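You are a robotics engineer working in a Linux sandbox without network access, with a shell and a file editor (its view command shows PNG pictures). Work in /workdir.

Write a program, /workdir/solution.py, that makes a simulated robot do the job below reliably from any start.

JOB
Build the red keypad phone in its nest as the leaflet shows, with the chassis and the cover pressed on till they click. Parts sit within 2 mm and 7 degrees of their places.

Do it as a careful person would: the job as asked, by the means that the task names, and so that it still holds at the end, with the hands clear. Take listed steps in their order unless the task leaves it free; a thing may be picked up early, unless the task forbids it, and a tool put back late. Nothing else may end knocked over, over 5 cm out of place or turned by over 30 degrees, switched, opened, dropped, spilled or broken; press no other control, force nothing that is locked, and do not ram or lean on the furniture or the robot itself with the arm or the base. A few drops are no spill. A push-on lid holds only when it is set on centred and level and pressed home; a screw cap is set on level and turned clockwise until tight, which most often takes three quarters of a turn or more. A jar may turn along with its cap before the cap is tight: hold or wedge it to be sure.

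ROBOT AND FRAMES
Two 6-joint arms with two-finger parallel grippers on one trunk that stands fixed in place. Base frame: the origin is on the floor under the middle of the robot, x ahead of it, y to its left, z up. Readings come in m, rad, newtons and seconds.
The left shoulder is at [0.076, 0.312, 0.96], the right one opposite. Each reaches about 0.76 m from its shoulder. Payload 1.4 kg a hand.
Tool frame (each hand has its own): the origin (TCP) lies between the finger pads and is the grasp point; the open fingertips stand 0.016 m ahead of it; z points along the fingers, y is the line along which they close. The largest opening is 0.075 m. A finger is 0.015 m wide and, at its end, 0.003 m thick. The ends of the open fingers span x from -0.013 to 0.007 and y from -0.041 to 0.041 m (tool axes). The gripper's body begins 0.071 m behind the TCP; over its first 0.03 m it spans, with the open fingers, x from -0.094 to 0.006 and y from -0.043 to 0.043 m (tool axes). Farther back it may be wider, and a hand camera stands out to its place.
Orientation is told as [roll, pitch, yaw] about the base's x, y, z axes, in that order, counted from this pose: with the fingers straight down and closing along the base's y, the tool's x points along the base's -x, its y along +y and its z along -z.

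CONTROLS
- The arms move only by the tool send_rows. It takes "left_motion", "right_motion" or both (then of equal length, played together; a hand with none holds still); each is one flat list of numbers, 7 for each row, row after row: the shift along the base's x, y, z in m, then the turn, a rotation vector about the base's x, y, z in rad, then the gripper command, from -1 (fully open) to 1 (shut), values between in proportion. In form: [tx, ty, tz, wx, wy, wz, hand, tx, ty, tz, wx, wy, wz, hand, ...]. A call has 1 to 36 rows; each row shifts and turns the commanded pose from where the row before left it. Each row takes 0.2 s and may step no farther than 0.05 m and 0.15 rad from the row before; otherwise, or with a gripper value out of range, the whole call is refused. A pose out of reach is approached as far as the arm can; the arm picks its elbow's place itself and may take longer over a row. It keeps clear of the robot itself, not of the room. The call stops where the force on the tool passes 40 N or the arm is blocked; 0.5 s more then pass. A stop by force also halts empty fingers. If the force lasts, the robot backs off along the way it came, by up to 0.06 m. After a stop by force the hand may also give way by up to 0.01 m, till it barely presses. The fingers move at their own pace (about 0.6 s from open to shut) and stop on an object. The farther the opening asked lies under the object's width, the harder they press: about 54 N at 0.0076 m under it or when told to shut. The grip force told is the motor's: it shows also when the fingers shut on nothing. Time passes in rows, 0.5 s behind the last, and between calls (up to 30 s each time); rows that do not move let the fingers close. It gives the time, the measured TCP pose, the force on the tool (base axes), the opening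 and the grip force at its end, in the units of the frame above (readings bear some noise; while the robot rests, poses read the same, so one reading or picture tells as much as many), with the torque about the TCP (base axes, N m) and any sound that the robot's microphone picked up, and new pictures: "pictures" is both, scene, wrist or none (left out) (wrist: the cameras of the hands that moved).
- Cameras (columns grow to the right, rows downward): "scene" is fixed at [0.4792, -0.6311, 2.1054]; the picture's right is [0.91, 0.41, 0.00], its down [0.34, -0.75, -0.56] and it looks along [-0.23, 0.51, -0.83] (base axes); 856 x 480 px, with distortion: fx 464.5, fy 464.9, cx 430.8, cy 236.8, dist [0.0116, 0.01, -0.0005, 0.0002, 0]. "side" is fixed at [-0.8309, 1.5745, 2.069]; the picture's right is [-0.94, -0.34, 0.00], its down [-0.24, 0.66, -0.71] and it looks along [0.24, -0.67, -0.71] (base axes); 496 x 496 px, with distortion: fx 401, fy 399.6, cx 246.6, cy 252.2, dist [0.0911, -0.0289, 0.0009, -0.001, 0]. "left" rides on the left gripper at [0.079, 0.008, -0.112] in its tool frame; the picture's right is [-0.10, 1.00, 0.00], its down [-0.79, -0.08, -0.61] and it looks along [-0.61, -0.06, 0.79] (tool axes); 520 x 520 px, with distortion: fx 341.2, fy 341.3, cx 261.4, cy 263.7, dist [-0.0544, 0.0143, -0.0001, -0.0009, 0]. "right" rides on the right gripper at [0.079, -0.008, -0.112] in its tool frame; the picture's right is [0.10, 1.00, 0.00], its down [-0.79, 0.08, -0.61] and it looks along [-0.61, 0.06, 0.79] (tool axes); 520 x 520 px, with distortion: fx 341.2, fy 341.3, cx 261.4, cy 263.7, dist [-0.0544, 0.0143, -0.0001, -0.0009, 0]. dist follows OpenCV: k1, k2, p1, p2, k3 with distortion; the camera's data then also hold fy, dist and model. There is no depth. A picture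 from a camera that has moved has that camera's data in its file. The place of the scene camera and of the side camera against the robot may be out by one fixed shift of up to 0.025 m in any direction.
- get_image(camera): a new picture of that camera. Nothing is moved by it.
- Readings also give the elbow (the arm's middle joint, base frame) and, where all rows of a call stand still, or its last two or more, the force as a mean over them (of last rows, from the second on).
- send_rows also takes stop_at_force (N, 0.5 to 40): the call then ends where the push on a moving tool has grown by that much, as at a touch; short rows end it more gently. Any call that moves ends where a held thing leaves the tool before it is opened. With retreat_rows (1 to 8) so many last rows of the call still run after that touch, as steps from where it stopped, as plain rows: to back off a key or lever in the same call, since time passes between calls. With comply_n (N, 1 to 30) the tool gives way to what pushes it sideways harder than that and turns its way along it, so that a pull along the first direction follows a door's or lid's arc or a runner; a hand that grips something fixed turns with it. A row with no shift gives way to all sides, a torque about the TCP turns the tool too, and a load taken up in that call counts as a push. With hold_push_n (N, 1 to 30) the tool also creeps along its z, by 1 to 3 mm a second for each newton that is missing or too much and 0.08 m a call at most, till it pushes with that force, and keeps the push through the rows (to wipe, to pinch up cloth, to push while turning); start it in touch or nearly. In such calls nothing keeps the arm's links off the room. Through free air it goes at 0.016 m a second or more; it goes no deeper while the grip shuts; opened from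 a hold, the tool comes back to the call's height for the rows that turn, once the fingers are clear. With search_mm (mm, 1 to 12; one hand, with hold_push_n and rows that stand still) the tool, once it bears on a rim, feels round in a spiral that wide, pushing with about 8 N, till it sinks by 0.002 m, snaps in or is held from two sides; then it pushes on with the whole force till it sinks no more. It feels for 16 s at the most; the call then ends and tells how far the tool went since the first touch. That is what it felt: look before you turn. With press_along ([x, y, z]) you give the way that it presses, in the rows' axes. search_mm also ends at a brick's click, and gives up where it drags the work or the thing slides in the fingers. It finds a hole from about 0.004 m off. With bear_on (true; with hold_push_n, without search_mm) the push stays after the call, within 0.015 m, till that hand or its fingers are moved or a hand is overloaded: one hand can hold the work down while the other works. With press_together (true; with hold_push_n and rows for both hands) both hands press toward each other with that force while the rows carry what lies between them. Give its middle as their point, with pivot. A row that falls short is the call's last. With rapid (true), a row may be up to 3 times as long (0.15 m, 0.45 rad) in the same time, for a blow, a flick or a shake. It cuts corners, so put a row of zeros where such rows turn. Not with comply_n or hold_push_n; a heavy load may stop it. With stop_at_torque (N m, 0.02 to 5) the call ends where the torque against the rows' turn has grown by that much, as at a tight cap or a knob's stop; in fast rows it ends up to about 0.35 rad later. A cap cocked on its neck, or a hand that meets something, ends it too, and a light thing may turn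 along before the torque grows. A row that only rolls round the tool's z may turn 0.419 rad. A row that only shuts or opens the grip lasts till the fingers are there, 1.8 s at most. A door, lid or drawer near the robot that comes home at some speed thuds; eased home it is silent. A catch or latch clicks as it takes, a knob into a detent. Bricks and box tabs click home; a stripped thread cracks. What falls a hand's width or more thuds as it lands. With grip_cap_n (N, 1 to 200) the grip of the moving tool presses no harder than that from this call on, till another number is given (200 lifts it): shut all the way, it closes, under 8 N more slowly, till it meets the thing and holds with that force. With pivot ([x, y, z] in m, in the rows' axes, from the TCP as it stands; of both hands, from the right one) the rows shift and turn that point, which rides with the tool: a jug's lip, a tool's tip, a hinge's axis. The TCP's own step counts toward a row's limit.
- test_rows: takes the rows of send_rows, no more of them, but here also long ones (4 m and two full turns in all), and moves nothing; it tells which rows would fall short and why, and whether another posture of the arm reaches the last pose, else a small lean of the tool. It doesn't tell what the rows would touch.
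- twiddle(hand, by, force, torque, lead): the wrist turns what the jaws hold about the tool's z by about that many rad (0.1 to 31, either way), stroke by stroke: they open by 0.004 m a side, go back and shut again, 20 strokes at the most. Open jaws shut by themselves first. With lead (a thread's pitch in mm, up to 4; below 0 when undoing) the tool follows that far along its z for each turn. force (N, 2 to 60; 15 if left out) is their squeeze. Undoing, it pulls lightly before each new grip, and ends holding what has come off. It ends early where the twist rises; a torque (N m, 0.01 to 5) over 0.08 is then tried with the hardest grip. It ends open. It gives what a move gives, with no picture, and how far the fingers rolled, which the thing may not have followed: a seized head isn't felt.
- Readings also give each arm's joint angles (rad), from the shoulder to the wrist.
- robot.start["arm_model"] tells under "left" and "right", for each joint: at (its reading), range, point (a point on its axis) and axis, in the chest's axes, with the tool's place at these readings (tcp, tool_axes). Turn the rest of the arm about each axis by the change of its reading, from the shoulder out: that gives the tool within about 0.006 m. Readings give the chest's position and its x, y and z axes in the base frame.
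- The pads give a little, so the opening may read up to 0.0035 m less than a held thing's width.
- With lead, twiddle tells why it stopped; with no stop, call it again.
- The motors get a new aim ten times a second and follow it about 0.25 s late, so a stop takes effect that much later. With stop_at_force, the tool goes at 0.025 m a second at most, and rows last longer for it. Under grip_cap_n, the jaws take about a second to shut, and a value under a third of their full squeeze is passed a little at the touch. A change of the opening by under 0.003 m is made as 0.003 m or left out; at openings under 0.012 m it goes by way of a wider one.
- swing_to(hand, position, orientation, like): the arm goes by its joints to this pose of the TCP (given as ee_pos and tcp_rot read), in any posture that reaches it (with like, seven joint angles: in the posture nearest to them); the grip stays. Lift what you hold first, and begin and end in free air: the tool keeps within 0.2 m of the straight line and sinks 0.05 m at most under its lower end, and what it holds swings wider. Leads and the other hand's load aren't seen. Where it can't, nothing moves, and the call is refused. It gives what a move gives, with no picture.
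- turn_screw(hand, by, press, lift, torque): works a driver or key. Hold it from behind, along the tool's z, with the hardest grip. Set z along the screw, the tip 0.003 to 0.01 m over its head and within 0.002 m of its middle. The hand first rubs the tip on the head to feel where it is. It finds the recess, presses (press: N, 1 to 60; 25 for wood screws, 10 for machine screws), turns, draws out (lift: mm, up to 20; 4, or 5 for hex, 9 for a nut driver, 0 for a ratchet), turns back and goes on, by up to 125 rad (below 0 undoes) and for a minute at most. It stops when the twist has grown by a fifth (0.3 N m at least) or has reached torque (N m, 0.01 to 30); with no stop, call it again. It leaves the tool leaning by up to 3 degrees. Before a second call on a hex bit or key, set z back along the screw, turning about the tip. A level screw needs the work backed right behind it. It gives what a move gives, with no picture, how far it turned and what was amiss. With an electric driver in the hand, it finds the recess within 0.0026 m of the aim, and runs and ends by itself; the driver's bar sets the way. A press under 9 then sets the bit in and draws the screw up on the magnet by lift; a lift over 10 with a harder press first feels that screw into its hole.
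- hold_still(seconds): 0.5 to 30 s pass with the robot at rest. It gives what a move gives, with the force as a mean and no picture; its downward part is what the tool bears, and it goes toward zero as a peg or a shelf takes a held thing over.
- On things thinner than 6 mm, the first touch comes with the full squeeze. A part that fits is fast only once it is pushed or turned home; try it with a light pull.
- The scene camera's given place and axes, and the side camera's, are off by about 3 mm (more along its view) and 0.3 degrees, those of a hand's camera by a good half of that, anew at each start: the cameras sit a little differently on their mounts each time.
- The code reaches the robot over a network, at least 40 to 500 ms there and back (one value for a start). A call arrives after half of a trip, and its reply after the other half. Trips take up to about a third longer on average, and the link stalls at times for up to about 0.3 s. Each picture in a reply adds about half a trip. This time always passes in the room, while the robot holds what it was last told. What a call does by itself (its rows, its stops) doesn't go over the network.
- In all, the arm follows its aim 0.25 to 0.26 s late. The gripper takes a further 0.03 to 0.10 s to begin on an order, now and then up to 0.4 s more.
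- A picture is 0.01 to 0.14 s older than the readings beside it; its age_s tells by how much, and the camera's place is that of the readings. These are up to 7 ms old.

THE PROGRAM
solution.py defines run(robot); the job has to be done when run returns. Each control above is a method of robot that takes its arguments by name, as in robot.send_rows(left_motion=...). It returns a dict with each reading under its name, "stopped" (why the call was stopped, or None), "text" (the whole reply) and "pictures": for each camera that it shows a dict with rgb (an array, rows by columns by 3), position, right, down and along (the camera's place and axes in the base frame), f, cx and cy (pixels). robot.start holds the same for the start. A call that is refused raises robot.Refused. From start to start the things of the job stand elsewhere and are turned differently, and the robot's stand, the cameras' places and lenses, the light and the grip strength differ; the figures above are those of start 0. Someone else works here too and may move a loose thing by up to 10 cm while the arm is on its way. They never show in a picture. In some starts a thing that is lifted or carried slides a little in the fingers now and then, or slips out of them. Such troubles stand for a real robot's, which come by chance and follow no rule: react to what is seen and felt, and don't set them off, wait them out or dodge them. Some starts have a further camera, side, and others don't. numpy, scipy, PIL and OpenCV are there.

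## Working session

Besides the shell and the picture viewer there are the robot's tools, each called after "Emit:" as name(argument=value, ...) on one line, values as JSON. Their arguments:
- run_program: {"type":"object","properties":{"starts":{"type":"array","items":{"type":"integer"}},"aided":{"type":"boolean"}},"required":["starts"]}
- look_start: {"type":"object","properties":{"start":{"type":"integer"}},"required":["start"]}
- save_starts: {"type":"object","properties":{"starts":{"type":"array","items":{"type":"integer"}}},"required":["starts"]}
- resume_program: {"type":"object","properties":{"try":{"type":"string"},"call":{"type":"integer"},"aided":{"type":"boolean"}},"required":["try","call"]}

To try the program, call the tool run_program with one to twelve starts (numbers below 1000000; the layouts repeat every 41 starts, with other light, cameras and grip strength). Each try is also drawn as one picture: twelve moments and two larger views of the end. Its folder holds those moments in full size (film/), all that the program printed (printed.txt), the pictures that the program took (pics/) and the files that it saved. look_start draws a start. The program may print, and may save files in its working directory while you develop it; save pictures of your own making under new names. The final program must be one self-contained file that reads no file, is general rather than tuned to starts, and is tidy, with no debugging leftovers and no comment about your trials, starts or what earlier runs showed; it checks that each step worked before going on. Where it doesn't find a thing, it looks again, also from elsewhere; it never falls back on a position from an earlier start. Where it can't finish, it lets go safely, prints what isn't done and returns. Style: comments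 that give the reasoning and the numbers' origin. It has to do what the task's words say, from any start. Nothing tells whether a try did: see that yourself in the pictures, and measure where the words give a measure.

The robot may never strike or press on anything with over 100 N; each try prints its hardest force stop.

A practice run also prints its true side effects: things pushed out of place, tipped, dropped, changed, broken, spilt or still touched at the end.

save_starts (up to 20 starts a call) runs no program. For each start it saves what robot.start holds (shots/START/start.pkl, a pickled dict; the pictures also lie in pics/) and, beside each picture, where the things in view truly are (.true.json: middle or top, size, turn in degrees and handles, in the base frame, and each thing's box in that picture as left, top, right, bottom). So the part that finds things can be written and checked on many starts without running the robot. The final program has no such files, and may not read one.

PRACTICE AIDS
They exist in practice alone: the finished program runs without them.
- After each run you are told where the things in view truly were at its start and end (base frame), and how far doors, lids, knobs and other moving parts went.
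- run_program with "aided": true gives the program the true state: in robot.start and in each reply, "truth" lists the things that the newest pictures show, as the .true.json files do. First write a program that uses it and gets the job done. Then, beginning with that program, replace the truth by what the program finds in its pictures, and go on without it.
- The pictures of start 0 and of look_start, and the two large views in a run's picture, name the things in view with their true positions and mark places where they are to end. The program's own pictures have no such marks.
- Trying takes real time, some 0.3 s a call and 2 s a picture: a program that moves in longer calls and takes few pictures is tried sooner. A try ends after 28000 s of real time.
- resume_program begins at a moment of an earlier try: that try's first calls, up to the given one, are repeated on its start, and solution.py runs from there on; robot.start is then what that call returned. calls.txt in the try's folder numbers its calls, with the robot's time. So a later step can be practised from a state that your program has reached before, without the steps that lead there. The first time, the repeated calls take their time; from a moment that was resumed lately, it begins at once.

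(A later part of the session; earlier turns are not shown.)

View /workdir/view/p.png

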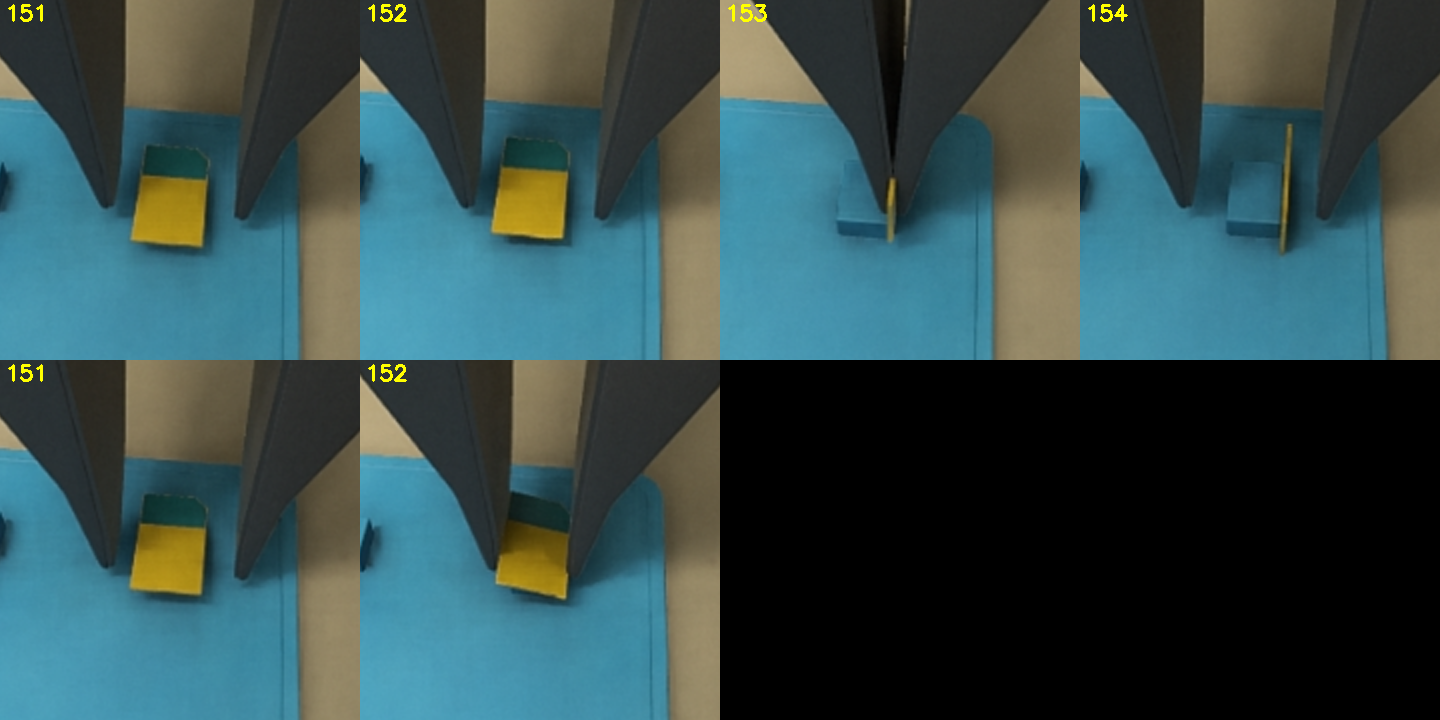

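```bash
cd /workdir && ls && wc -l src/* dev/* && cat build.sh && cat src/40_arm.py
```

```text
build.sh
dev
pics
runs
shots
solution.py
src
start0
tools
view
    62 src/10_geom.py
    87 src/20_shapes.py
    52 src/25_models.py
   321 src/30_vision.py
   151 src/35_find.py
   253 src/40_arm.py
   246 src/50_world.py
   126 src/60_plan.py
   273 src/70_job.py
    47 dev/exp1.py
    18 dev/exp2.py
    18 dev/exp3.py
    14 dev/exp4.py
    27 dev/exp5.py
    15 dev/exp6.py
    58 dev/hooks.py
    13 dev/photo.py
    21 dev/photo2.py
    10 dev/run1.py
  1812 total
#!/bin/bash
# usage: build.sh "<python dict args>" [runner]
cd /workdir
{ cat src/[1-8]*.py; echo; echo "CONFIG = dict($1)"; cat dev/hooks.py; cat dev/${2:-run1}.py; } > solution.py
python -c "import ast;ast.parse(open('solution.py').read())"


# -------------------------------------------------------------------- arms

DOWN = np.diag([-1.0, 1.0, -1.0])       # the tool's axes at roll = pitch = yaw = 0
JOINTS = [0, 1, 3, 4, 5, 6]             # the third of the seven readings is no joint
FULL_OPENING = 0.075
FINGER_END = 16.3                       # mm ahead of the TCP, where the fingertips touch
TRAVEL_Z = BENCH_Z + 0.065              # the TCP's height between places: the tips pass 20 mm over the phone
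# How far a joint's command runs ahead before the joint follows (friction, and play in the base joint).
SLACK = np.array([6.0, 9.0, 5.5, 5.0, 4.5, 4.0]) * 1e-3
STEADY_BEND = 0.7                       # with its elbow straighter than this (rad) the hand wanders by some mm
MOST_LAG = 0.008                        # a command this far beyond an obstacle presses with about 4 N


class Trouble(Exception):
    """A step didn't work."""


class Lost(Trouble):
    """A thing is not where it was, or has left the fingers."""

    def __init__(self, thing):
        super().__init__(f'the {thing.name} is not where it was')
        self.thing = thing


def tool_axes(yaw, lean=0.0):
    """Fingers down, closing along y at yaw 0, and leaning away from the camera about the closing axis."""
    return turn([0, 0, yaw]) @ turn([0, -lean, 0]) @ DOWN


def fingertip(axes):
    """From the TCP to where the shut fingers first touch a level top: their flat end, or its edge."""
    ends = np.array([[6, 0, FINGER_END], [-6.3, 0, FINGER_END]]) * MM @ axes.T
    return ends[ends[:, 2] < ends[:, 2].min() + 0.7 * MM].mean(0)


def raised(frame, height):
    return flat_pose(0, 0, height) @ frame


def line(start, end, pace, least=1):
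    """Frames from start (left out) to end, at most pace metres and 0.12 rad apart."""
    shift, swing = end[:3, 3] - start[:3, 3], turn_of(end[:3, :3] @ start[:3, :3].T)
    count = max(least, int(np.ceil(max(np.linalg.norm(shift) / pace, np.linalg.norm(swing) / 0.12))))
    return [pose(turn(swing * share) @ start[:3, :3], start[:3, 3] + shift * share)
            for share in np.arange(1, count + 1) / count]


class Arm:
    """One arm: its kinematics, its readings, and where its hand truly is."""

    def __init__(self, robot, side):
        self.robot, self.side = robot, side
        start, model = robot.start, robot.start['arm_model'][side]
        chest = pose(np.array(start['chest axes']).T, start['chest position'])
        self.zero, self.limits = np.array(model['at'])[JOINTS], np.array(model['range'])[JOINTS]
        self.pivots = apply(chest, np.array(model['point'])[JOINTS])
        axes = np.array(model['axis'])[JOINTS] @ chest[:3, :3].T
        self.axes = axes / np.linalg.norm(axes, axis=1, keepdims=True)
        self.tool = chest @ pose(nearest_turn(np.array(model['tool_axes']).T), model['tcp'])
        self.hand = Thing(side + ' hand', None, np.eye(4))
        self.error = np.zeros(6)
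        self.note(start)
        picture = start['pictures'][side]
        lens = pose(nearest_turn(np.c_[picture['right'], picture['down'], picture['along']]), picture['position'])
        self.camera = Thing(side + ' camera', None, inverse(self.read) @ lens, SURE, self.hand)
        self.cast = np.zeros(3)
        self.aim, self.grip, self.strain = self.read, -1.0, np.zeros(6)
        self.load, self.load_width = None, 0.0

    def forward(self, joints):
        """The tool's frame at these joint angles, and its motion per joint (shift over turn)."""
        frame, axes, pivots = np.eye(4), [], []
        for axis, pivot, rotation in zip(self.axes, self.pivots, turn(self.axes * (joints - self.zero)[:, None])):
            axes.append(frame[:3, :3] @ axis)
            pivots.append(apply(frame, pivot))
            frame = frame @ pose(rotation, pivot - rotation @ pivot)
        frame = frame @ self.tool
        return frame, np.c_[np.cross(axes, frame[:3, 3] - pivots), axes].T

    def solve(self, frame):
        """The joint angles for a tool frame, elbow up, or None if it is out of reach."""
        joints = np.array([0, 0.7, 1.4, 0.8, np.pi / 2, 0])
        heading = np.arctan2(*(frame[:2, 3] - self.pivots[0, :2])[::-1])
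        joints[0] = heading * self.axes[0, 2]
        rest = self.forward(joints)
        joints[5] = wrapped(yaw_of(frame) - yaw_of(rest[0])) * np.sign(rest[1][5, 5])
        for _ in range(25):
            now, motion = self.forward(joints)
            miss = np.r_[frame[:3, 3] - now[:3, 3], turn_of(frame[:3, :3] @ now[:3, :3].T)]
            if np.abs(miss).max() < 1e-5:
                return joints
            step = motion.T @ np.linalg.solve(motion @ motion.T + 1e-6 * np.eye(6), miss)
            joints = np.clip(joints + step * min(1, 0.5 / np.abs(step).max()), *self.limits.T)
        return None

    def room(self, frame, bend=STEADY_BEND):
        """How far (rad) the joints stay from their limits and the elbow from this bend, at a true pose."""
        joints = self.solve(self.read_of(frame))
        if joints is None:
            return -1.0
        return min((joints - self.limits[:, 0]).min(), (self.limits[:, 1] - joints).min(), (joints[2] - bend) / 2)

    # The hand's error against its reading is nearly constant in the upright plane of the arm.

    def plane(self, frame):
        return turn([0, 0, np.arctan2(*(frame[:2, 3] - self.pivots[0, :2])[::-1])])

    def true_of(self, read, sign=1):
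        plane, error = self.plane(read), sign * self.error
        return pose(turn(plane @ error[3:]) @ read[:3, :3], read[:3, 3] + plane @ error[:3])

    def read_of(self, true):
        return self.true_of(true, -1)

    def learn_error(self, read):
        plane, true = self.plane(read), self.hand.place
        self.error = np.r_[(true[:3, 3] - read[:3, 3]) @ plane, turn_of(true[:3, :3] @ read[:3, :3].T) @ plane]

    def note(self, reply):
        self.reply, self.opening = reply, reply[self.side + '_opening']
        self.read = pose(Rotation.from_euler('xyz', reply[self.side + '_tcp_rot']).as_matrix() @ DOWN,
                         reply[self.side + '_ee_pos'])
        self.hand.place = self.true_of(self.read)

    def rows(self, aims):
        """The rows that lead through these frames, and the frame that they end at."""
        rows, end = [], self.aim
        for aim in aims:
            # The robot takes rows to 0.1 mm, so the running sum is kept of the rounded ones.
            row = np.round(np.r_[aim[:3, 3] - end[:3, 3], turn_of(aim[:3, :3] @ end[:3, :3].T)], 4)
            end = pose(turn(row[3:]) @ end[:3, :3], end[:3, 3] + row[:3])
            rows += row.tolist() + [self.grip]
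        return {self.side + '_motion': rows}, end

    def send(self, aims, opening=None, **options):
        """Command these frames, one a row, and return the last reply."""
        if opening is not None:
            self.grip = float(np.clip(1 - 2 * opening / FULL_OPENING, -1, 1))
        for first in range(0, len(aims), 36):
            rows, end = self.rows(aims[first:first + 36])
            reply = self.robot.send_rows(**{**rows, 'pictures': 'wrist' if first + 36 >= len(aims) else 'none', **options})
            self.note(reply)
            halted = reply['stopped'] or 'out of reach' in reply['text']
            self.aim, self.strain = (self.read, np.zeros(6)) if halted else (end, self.strain)
            # The pads give by up to 3.5 mm; an opening narrower than that has nothing in it.
            if self.load and ('left the tool' in reply['text'] or self.opening < self.load_width - 4 * MM):
                part, self.load = self.load, None
                part.put(part.frame, SURE)
                raise Lost(part)
            if halted:
                break
        return reply

    def clears_body(self, *targets):
        """Whether the robot lets the arm go to these true poses, and 8 mm nearer to its trunk."""
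        aims, joints = [], self.solve(self.aim)
        for target in targets:
            inward = target[:3, 3] * [-1, -1, 0]
            end = self.solve(self.read_of(flat_pose(*0.008 * inward / np.linalg.norm(inward)) @ target))
            if joints is None or end is None:
                return False
            aims += [self.forward(joints + (end - joints) * share)[0] for share in (1 / 3, 2 / 3, 1)]
            joints = end
        return 'body' not in self.robot.test_rows(**self.rows(aims)[0])['text']

    def view(self):
        picture = self.reply['pictures'].get(self.side) or self.robot.get_image(camera=self.side)['pictures'][self.side]
        view = View(picture, self.camera, self.opening)
        view.cast, view.read = self.cast, self.read
        return view

    def route(self, target):
        """Frames up to the travel height, across by the joints, and down to the true pose target."""
        end = self.read_of(target)
        if np.linalg.norm(step_between(self.aim, end) * [1, 1, 0, 0.03, 0.03, 0.03]) < 0.02:
            return line(self.aim, end, 0.02)
        level = TRAVEL_Z - self.error[2]
        up, over = (raised(frame, max(0, level - frame[2, 3])) for frame in (self.aim, end))
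        first, last = self.solve(up), self.solve(over)
        if first is None or last is None:
            raise Trouble('out of reach')
        count = int(max(np.linalg.norm(over[:3, 3] - up[:3, 3]) / 0.036,
                        (np.abs(last - first) @ [1, 0, 0.3, 0.5, 0.5, 1]) / 0.125)) + 2
        frames = line(self.aim, up, 0.015) if up[2, 3] > self.aim[2, 3] else []
        for share in np.arange(1, count + 1) / count:
            frame = self.forward(first + (last - first) * share)[0]
            frame = raised(frame, max(0, level - frame[2, 3]))
            frames += line(frames[-1] if frames else self.aim, frame, 0.045)
        return frames + (line(over, end, 0.015, 2) if over[2, 3] > end[2, 3] else [])

    def travel(self, target, opening=None, straight=False, **options):
        """Go to the true pose target: by way of the travel height, or straight."""
        aims = line(self.aim, self.read_of(target), 0.025) if straight else self.route(target)
        before, after = (self.solve(frame) for frame in ([self.aim] + aims)[-2:])
        self.strain = np.zeros(6) if before is None or after is None else np.clip((after - before) / SLACK / 2, -1, 1)
        return self.send(aims + aims[-1:], opening, **options)

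    def adjust(self, target, opening=None, **options):
        """A small move of the hand to the true pose target.

        A joint that is to move against the way it is strained gets its slack added, so that
        all joints set off together and the hand goes straight.
        """
        lag = np.clip(self.aim[:3, 3] - self.read[:3, 3], -MOST_LAG, MOST_LAG)
        frames = pose(self.aim[:3, :3], self.read[:3, 3] + lag), self.read_of(target), self.read
        commanded, wanted, now = joints = [self.solve(frame) for frame in frames]
        if any(angles is None for angles in joints):
            raise Trouble('it is out of reach')
        way = wanted - now
        want = np.tanh(way / 0.002)
        taken_up = 0.7 * (want - self.strain) * np.abs(want)
        self.strain = self.strain + taken_up / 0.7
        start = commanded + taken_up * SLACK
        count = 1 + int(np.linalg.norm(target[:3, 3] - self.hand.place[:3, 3]) / 0.004 + np.abs(way).max() / 0.08)
        aims = [self.forward(start + way * share)[0] for share in np.arange(1, count + 1) / count]
        # A picture is a little older than the readings, so the hand rests for a row before one.
        return self.send(aims + aims[-1:] * ('pictures' not in options), opening, **options)

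    def miss(self, target):
        """How far (mm) the hand is from a true pose: along and across its jaws, and in height."""
        off = self.hand.place[:3, 3] - target[:3, 3]
        across = target[:3, 1]
        return np.array([off @ np.cross(across, [0, 0, -1]), off @ across, off[2]]) / MM

    def reach(self, target, within, tries=5):
        """Adjust until the readings put the hand within so many mm of the target."""
        for _ in range(tries):
            self.adjust(target, pictures='none')
            if (np.abs(self.miss(target)) < within).all():
                break

    def shove(self, target, tries=5):
        """Slide the hand, which bears lightly on something, to the target's x and y, or till it sinks.

        Friction holds it at first; each try adds what is missing to the command, till it gives.
        """
        level = self.hand.place[2, 3]
        for _ in range(tries):
            self.adjust(raised(target, self.hand.place[2, 3] - 0.3 * MM - target[2, 3]), pictures='none')
            if self.hand.place[2, 3] < level - 1.2 * MM or np.abs(self.miss(target)[:2]).max() < 0.35:
                break

    def rise(self, height, **options):
        return self.adjust(raised(self.hand.place, height), **options)

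    def relax(self, rows, opening, **options):
        """Take the strain off the joints, so that none breaks loose, and then work the fingers."""
        self.strain = np.zeros(6)
        self.send([self.read], pictures='none')
        return self.send([self.aim] * rows, opening, **options)
```

```bash
cd /workdir && cat src/50_world.py src/60_plan.py
```

```text
# --------------------------------------------------------------- the bench

BENCH_AREA = (0.14, 0.76, -0.52, 0.52)
# Where a hand's camera looks from when it searches: x, y (for the left hand), z and lean.
LOOKOUTS = [(0.24, 0.22, 1.0, -5), (0.36, 0.2, 1.0, 0), (0.46, 0.24, 0.92, 0), (0.53, 0.33, 0.92, 12), (0.5, 0.12, 0.93, 10),
            (0.24, 0.05, 0.97, -5), (0.26, 0.38, 0.97, -5), (0.38, 0.02, 0.95, 0)]
PARKED = (0.27, 0.4, 0.95)
ON_RISER = (0.2, 0.2, 0.05, 0.1, 0.1, 0.3)
LYING = (0, 0, 1.5, 2, 2, 0)            # on the bench, on a mat, or aslant on its edge
FALLEN = (3, 3, 1, 5, 5, 8)
# Where a lost part is sought from: metres ahead and aside of its last place, and the hand's turn.
SEARCH = [(0, 0, 0), (0.07, 0, 0), (-0.07, 0, 0), (0, 0.08, 50), (0, -0.08, -50), (0, 0, 80), (0, 0, -80)]


class World:
    """What is known of the things on the bench, and the looking that keeps it true."""

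    def __init__(self, robot):
        self.arms = {side: Arm(robot, side) for side in ('left', 'right')}
        self.things = {name: Thing(name, shape, flat_pose(0, 0, BENCH_Z)) for name, shape in SHAPES.items()}
        for mat, kit in KITS.items():
            for name, spot in kit.items():
                self[name].put(flat_pose(*np.array([*spot, RISER_TOP[mat]]) * MM), ON_RISER, self[mat])
        self.known, self.fixes = [], {}

    def __getitem__(self, name):
        return self.things[name]

    def group(self, host):
        """The host and all that it carries."""
        return sorted((thing for thing in self.things.values() if host in thing.chain()), key=lambda thing: thing is not host)

    def park(self, arm):
        x, y, z = PARKED
        arm.travel(pose(tool_axes(0), [x, y * np.sign(arm.pivots[0, 1]), z]), pictures='none')

    def lookout(self, arm, number):
        x, y, z, lean = LOOKOUTS[number]
        arm.travel(pose(tool_axes(0, lean * DEG), [x, y * np.sign(arm.pivots[0, 1]), z]), FULL_OPENING)
        return arm.view()

    def survey(self):
        """Find the mats, the nest, the chassis and the cover."""
        views = []
        for side, arm in self.arms.items():
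            self.make_way(arm)
            mine = [self.lookout(arm, number) for number in range(3)]
            settle_camera(mine)
            arm.cast = colour_cast(mine)
            for view in mine:
                view.cast = arm.cast
            self.find(self[side + ' mat'], [(arm, view) for view in mine[:2]], [arm], first=True)
            self.square_up(arm, self[side + ' mat'], mine)
            views += [(arm, view) for view in mine]
        for name in ('nest', 'chassis', 'battery cover'):
            self.find(self[name], views, list(self.arms.values())[::-1])

    def square_up(self, arm, mat, views):
        """One picture can't tell a turned mat from a turned hand; the hand's way over the mat can."""
        seen = []
        for view in views:
            if self.fix(arm, mat, view, 0.7):
                seen.append((arm.hand.place, view.read))
        if len(seen) > 1:
            true, read = (np.array([complex(*frame[:2, 3]) for frame in frames]) for frames in zip(*seen))
            angle = np.angle(np.vdot(true - true.mean(), read - read.mean()))
            shift = read.mean() - true.mean() * np.exp(1j * angle)
            change = flat_pose(shift.real, shift.imag, 0, angle)
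            mat.put(change @ mat.place, SURE)
            arm.hand.place = change @ seen[-1][0]
            arm.learn_error(seen[-1][1])
        arm.note(arm.reply)

    def make_way(self, arm):
        """Park the other arm if it is on this side of its shoulder."""
        for other in self.arms.values():
            if other is not arm and (other.read[1, 3] * np.sign(other.pivots[0, 1]) < 0.33 or other.read[2, 3] < 0.9):
                self.park(other)

    def find(self, thing, views, arms, first=False):
        """Search the views for the thing, and then new ones from the other lookouts."""
        if self.spot(thing, views, BENCH_AREA, first):
            return
        for number in list(range(3, len(LOOKOUTS))) + [2, 1, 0]:
            for arm in arms:
                self.make_way(arm)
                if self.spot(thing, [(arm, self.lookout(arm, number))], BENCH_AREA, first):
                    return
        raise Trouble(f'the {thing.name} is not to be seen')

    def spot(self, thing, views, area, first=False):
        """Put a loose thing where the views show it best; False if none shows it well."""
        group = self.group(thing)
        others = [other for other in self.known if other not in group]
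        cell = np.clip(np.hypot(*thing.shape.size[:2]) / 45, 1 * MM, 5 * MM)
        trials = []
        for arm, view in views:
            arm.hand.put(arm.true_of(view.read), SURE)
            thing.put(flat_pose(0, 0, BENCH_Z), SURE)
            found = sightings(view, group, others, area, cell)
            trials += [(score, place, arm, view) for score, place in found]
        best = None
        for _, place, arm, view in sorted(trials, key=lambda trial: -trial[0])[:2 if first else 6]:
            for half_turn in (0,) if first else (0, np.pi):
                # Before its first fix a hand's tilt is some degrees out; only then is it fitted too.
                arm.hand.put(arm.true_of(view.read), (5, 5, 5, 4, 4, 2) if first else (0, 0, 2, 0.3, 0.3, 0))
                lying = (1.5, 1.5, 1.5) if thing.name not in (*KITS, 'nest') else (0, 0, 0)
                thing.put(place @ flat_pose(0, 0, lying[0] * MM, half_turn), (40, 40, *lying, 15))
                edges = fit(view, group + others, [arm.hand, thing], (12, 9, 6, 4, 3, 2), group)
                share, count = edges.agreement() if edges else (0, 0)
                merit = share ** 2 * np.sqrt(count)
                note('spot', thing.name, arm.side, thing.place[:3, 3], yaw_of(thing.place) / DEG, share, count)
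                if share > 0.6 and count > 30 and (best is None or merit > best[0]):
                    best = merit, thing.place, arm, view, arm.hand.place
        if best is not None:
            _, place, arm, view, arm.hand.place = best
            thing.put(place, SURE if thing.name in (*KITS, 'nest') else LYING)
            self.known = others + group
            if first:
                arm.learn_error(view.read)
        for arm, _ in views:
            arm.note(arm.reply)
        return best is not None

    def refind(self, arm, part):
        """Search round its last place for a part that has slipped or been moved, and then all over."""
        last = part.frame
        self.known = [thing for thing in self.known if thing is not part]
        heading = np.arctan2(*(last[:2, 3] - arm.pivots[0, :2])[::-1])
        # From this height the smallest part is some 15 px long and the view covers 9 cm to each side.
        height = 0.09 + 0.8 * part.shape.size.max()
        for ahead, aside, swing in SEARCH:
            middle = apply(flat_pose(*last[:2, 3], BENCH_Z, heading), [ahead, aside, 0])
            frames = [pose(axes, middle - axes[:, 2] * height)
                      for axes in (tool_axes(heading + swing * DEG, lean * DEG) for lean in (0, 15, -15, 30, 45))]
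            frames = [frame for frame in frames if arm.room(frame, 0.3) > 0.05]
            if frames:
                arm.travel(frames[0], FULL_OPENING)
                if self.make_out(arm, part, last, middle, 0.12):
                    return
        for number in range(len(LOOKOUTS)):
            for arm in self.arms.values():
                self.make_way(arm)
                self.lookout(arm, number)
                if self.make_out(arm, part, last, arm.hand.place[:3, 3], 0.2):
                    return
        raise Trouble(f'the {part.name} is not to be seen')

    def nearest_root(self, point):
        def distance(root):
            beyond = np.abs(apply(inverse(root.frame), point)[:2]) - root.shape.size[:2] / 2
            return np.linalg.norm(np.maximum(beyond, 0))

        root = min((self[name] for name in ('nest', *KITS)), key=distance)
        return root, distance(root)

    def make_out(self, arm, part, last, middle, span):
        """Seek the part in the newest picture, lying on whatever is there; False if it doesn't show."""
        view, others = arm.view(), self.known
        self.fix(arm, self.nearest_root(middle)[0], view, 0.6)
        eye, top = arm.camera.frame[:3, 3], [0, 0, part.shape.high[0, 2]]
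        part.put(flat_pose(0, 0, BENCH_Z + 0.007), SURE)
        area = np.repeat(middle[:2], 2) + [-span, span, -span, span]
        cell = np.clip(np.hypot(*part.shape.size[:2]) / 45, 1 * MM, 5 * MM)
        best = None
        for score, seen in sightings(view, [part], others, area, cell, 4):
            ray = apply(seen, top) - eye
            for quarter in range(4):
                place = seen @ flat_pose(0, 0, 0, quarter * np.pi / 2)
                for _ in range(3):
                    # The part is where the ray to its top meets the height that it would lie at.
                    place = rested(others, part, place)
                    place[:3, 3] += eye + ray * (apply(place, top)[2] - eye[2]) / ray[2] - apply(place, top)
                for reaches in ((8, 6, 4, 3), (3.01, 2)):
                    part.put(place, FALLEN)
                    edges = fit(view, others + [part], [part], reaches, [part])
                    place = rested(others, part, part.place)
                share = edges.agreement()[0] if edges else 0
                alike = resemblance(view, others + [part], part)
                # A part that looks the same both ways round has most likely kept its turn.
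                merit = share * alike * (1 + 0.06 * np.cos(yaw_of(part.place) - yaw_of(last)))
                note('make out', part.name, score, part.place[:3, 3] / MM, yaw_of(part.place) / DEG, share, alike)
                if share > 0.45 and alike > 0.35 and (best is None or merit > best[0]):
                    best = merit, part.place
        if best is not None:
            root, distance = self.nearest_root(best[1][:3, 3])
            if part.shape.size.max() > 0.1 and distance > 0:
                part.put(best[1], LYING)
            else:
                part.put(inverse(root.frame) @ best[1], FALLEN, root)
            self.known = others + [part]
        record(self, arm, part, view, None)
        return best is not None

    def attend(self, arm, root):
        """Take up the hand's error as it was last seen at this root."""
        if (arm.side, root.name) in self.fixes:
            arm.error = self.fixes[arm.side, root.name][1]
            arm.note(arm.reply)

    def look(self, arm, root, part=None):
        """Fix the hand, what it holds and what the root carries by the newest picture."""
        last = self.fixes.get((arm.side, root.name))
        moved = step_between(last[0], arm.read) if last else np.ones(6)
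        edges = self.fix(arm, root, arm.view(), min(1, np.linalg.norm(moved[:3]) / 0.4 + np.linalg.norm(moved[3:]) / 6), part)
        if edges is None:
            self.fixes.pop((arm.side, root.name), None)
            raise Lost(root)
        arm.learn_error(arm.read)
        self.fixes[arm.side, root.name] = arm.read, arm.error
        return edges

    def fix(self, arm, root, view, far, part=None):
        """Fit a view; far (0 to 1) tells how far the hand has come since its error was last seen."""
        hand, lens = arm.hand, arm.camera.place
        ground = [thing for thing in self.known if root in thing.chain()]
        tracked = ground + [thing for thing in self.known if hand in thing.chain()]
        if part is not root and part in ground:
            ground.remove(part)
        start = arm.true_of(view.read)
        hand.put(start, np.repeat([1.5 + 9 * far, 0.25 + far], 3))

        def swings():
            yield np.zeros(3)
            if best is None or best[0][1] < (0.6 if far < 0.1 else 0.8):
                hand.place = start
                yield from camera_turns(view, self.known, (4 + 4 * far) * DEG, ground, 2)

        best = None
        for swing in swings():
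            hand.place = start @ lens @ pose(turn(swing), np.zeros(3)) @ inverse(lens)
            edges = fit(view, self.known, [hand], (9, 6, 4, 3), ground)
            if edges and (best is None or edges.agreement()[::-1] > best[0]):
                best = edges.agreement()[::-1], hand.place
        if best is None or best[0][0] < 30 or best[0][1] < 0.4:
            hand.place = start
            record(self, arm, root, view, None)
            return None
        hand.place = best[1]
        if part is not None and part is not root:
            slide_to_fit([view], self.known, part)
        edges = fit(view, self.known, [hand] + [thing for thing in tracked if thing.doubt.any()], (3.01, 2.5, 2), tracked)
        record(self, arm, root, view, edges)
        return edges


# ---------------------------------------------------------------- planning

Step = namedtuple('Step', 'part host seat wall tip across squeeze')
# The leaflet's steps in order. seat: the part's place in its host (mm). wall: how high the walls
# or pins that guide it stand over the seat. tip: the fingertips' height over its underside, chosen
# to clear these walls. across: the axes along which the fingers have room beside it. squeeze: in N.
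STEPS = [
    Step('face shell', 'nest', (0, 0, 7.6), 3.8, 1.0, 'y', 20),
    Step('microphone', 'face shell', (53.7, 0, 1.7), 2.3, 2.3, 'xy', 15),
    Step('earpiece', 'face shell', (-53.1, 0, 1.7), 2.3, 2.3, 'xy', 15),
    Step('keypad', 'face shell', (23.8, 0, 1.7), 2.3, 2.3, 'y', 15),
    Step('display', 'face shell', (-23.5, 0, 1.7), 2.3, 2.3, 'y', 15),
    Step('main board', 'face shell', (0, 0, 6.3), 3, -1.0, 'y', 15),
    Step('chassis', 'face shell', (0, 0, 4.5), 4, 2.0, 'y', 25),
    Step('vibration motor', 'chassis', (-17.8, 0, 7.05), 3, 2.6, 'y', 15),
    Step('torch lamp', 'chassis', (-50.8, 15.6, 7.05), 3, 2.8, 'xy', 15),
    Step('camera', 'chassis', (-50.8, -8, 7.05), 3, 2.8, 'x', 15),
    Step('aerial', 'chassis', (53.4, 0, 7.05), 3, 2.8, 'xy', 15),
    Step('loudspeaker', 'chassis', (-33, 0, 7.05), 3, 2.8, 'y', 15),
    Step('test card', 'chassis', (-2.7, 0, 10.2), 1.8, -1.2, 'x', 5),
    Step('small battery', 'chassis', (28, 0, 7.05), 3, 2.8, 'y', 20),
    Step('battery cover', 'chassis', (0, 0, 7.9), 3, 2.0, 'y', 25),
]
CLICKING = ('chassis', 'battery cover')
LEANS = (0, 5, -5, 10, -10, 15, 20, -20, 25, 30, 35, 40)
DETOUR_COST = 1.5                       # as much as a lean of 18 degrees
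Grip = namedtuple('Grip', 'arm hold width yaw lean')


def hold_on(shape, yaw, lean, tip):
    """The hand's frame in a part's frame, with the fingers' patch of contact at the part's middle."""
    x, z = (values.ravel() for values in np.meshgrid(np.arange(-20, 6.1, 0.2), np.arange(FINGER_END, 0, -0.2)))
    # The inner face of a finger: a straight front edge, a flat end and a slanting back edge.
    face = np.c_[x, 0 * x, z][x > -6.3 - 0.73 * (FINGER_END - z)] * MM
    axes = tool_axes(yaw, lean)
    face = face @ axes.T
    lift = tip - face[:, 2].min()
    touching = (face[:, 2] + lift >= 0) & (face[:, 2] + lift <= shape.high[0, 2])
    return pose(axes, [*-face[touching, :2].mean(0), lift])


def grips_on(shape, arms, across, tip):
    """All the ways to hold a part; at yaw 0 the fingers close along its y."""
    return [Grip(arm, hold_on(shape, yaw * DEG, lean * DEG, tip * MM), shape.size[int(yaw % 180 == 0)], yaw, lean)
            for lean in LEANS for yaw in (0, 90, 180, 270) for arm in arms
            if 'xy'[yaw % 180 == 0] in across and shape.size[int(yaw % 180 == 0)] < FULL_OPENING - 0.01]


def awkwardness(grip, *places):
    """How poor a grip is for a part at these places: a lean narrows both the hold and the view."""
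    room = 1
    for place in places:
        end = place @ grip.hold
        room = min(room, grip.arm.room(end))
        if room < 0.07 or grip.arm.room(raised(end, TRAVEL_Z + 0.005 - end[2, 3]), 0.4) < 0.07:
            return np.inf
    return (grip.lean / 15) ** 2 + 0.1 / room


def ranked(grips, *places):
    """The grips that reach all the places, as (cost, grip), best first."""
    costs = [(awkwardness(grip, *places), grip) for grip in grips]
    return sorted((entry for entry in costs if entry[0] < np.inf), key=lambda entry: entry[0])


def allowed(grip, *places):
    return grip.arm.clears_body(*[place @ grip.hold for place in places])


def crowding(world, part, grip):
    """How far (mm) other things stand up beside the part where the open fingers must go."""
    along, across = np.meshgrid(np.linspace(-7, 7, 6) * MM, grip.width / 2 + np.linspace(1, 8, 5) * MM)
    spots = np.c_[np.tile(along.ravel(), 2), np.r_[across.ravel(), -across.ravel()], np.zeros(2 * along.size)]
    spots = apply(part.frame @ flat_pose(0, 0, 0, grip.yaw * DEG), spots)
    others = [thing for thing in world.known if thing is not part]
    return max(0, (heights(others, spots) - spots[:, 2]).max() / MM)


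def stages(world, part):
    """For twelve turns of the part, the place nearest to the nest's front with room for it and the fingers."""
    length, width = sorted(part.shape.size[:2])[::-1]
    spine = np.linspace(-0.5, 0.5, 5)[:, None] * (length - width) * np.eye(3)[part.shape.size[:2].argmax()]
    spots = np.stack(np.meshgrid(np.arange(0.25, 0.55, 0.01), np.arange(-0.4, 0.4, 0.01), BENCH_Z), -1).reshape(-1, 3)
    spots = spots[np.linalg.norm(spots - world['nest'].frame[:3, 3] + [0.07, 0, 0], axis=1).argsort()]
    for yaw in np.arange(12) * 30 * DEG:
        points = spots[:, None] + apply(flat_pose(0, 0, 0, yaw), spine)
        clear = np.ones(len(spots), bool)
        for thing in world.known:
            if thing is not part:
                beyond = np.abs(apply(inverse(thing.frame), points)[..., :2]) - thing.shape.size[:2] / 2
                clear &= np.linalg.norm(np.maximum(beyond, 0), axis=2).min(1) > width / 2 + 0.02
        if clear.any():
            yield flat_pose(*spots[clear.argmax()], yaw)


def plan(world, step, seat, failed):
    """The grip for the part where it lies, and where to put it down for a better one (None: straight to its seat).

    failed lists the grips (side, yaw, lean) that have been tried in vain at this place.
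    """
    part, arms = world[step.part], world.arms.values()
    fitting = ranked(grips_on(part.shape, arms, step.across, step.tip), seat)
    options = [(cost, grip, None, None) for cost, grip in ranked([grip for _, grip in fitting], part.frame, seat)]
    # What is thin can't be taken up from the bench again. Anything else goes by the bench if that
    # gives a better grip, or if it has fallen: there it lies flat and at a known height.
    if step.tip > 0 and fitting:
        fallen = part.doubt[2] > 0.5 * MM and part.host is not None
        options *= not fallen
        fetching = sorted(((0.15 * cost + crowding(world, part, grip), grip) for cost, grip
                           in ranked(grips_on(part.shape, arms, 'xy', 0.5), part.frame)), key=lambda entry: entry[0])[:8]
        for stage in stages(world, part):
            way = np.linalg.norm((stage - seat)[:2, 3])
            for later_cost, later in ranked([grip for _, grip in fitting[:4]], stage, seat)[:2]:
                options += [(DETOUR_COST + cost + 0.15 * awkwardness(grip, stage) + later_cost + 2 * way, grip, stage, later)
                            for cost, grip in fetching]
    for cost, grip, stage, later in sorted(options, key=lambda option: option[0] + 2 * failed.count(name_of(option[1])))[:40]:
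        if cost < np.inf and (allowed(grip, part.frame, seat) if stage is None
                              else allowed(grip, part.frame, stage) and allowed(later, stage, seat)):
            return grip, stage
    raise Trouble(f'no hand reaches the {part.name}')


def name_of(grip):
    return grip.arm.side, grip.yaw, grip.lean
```

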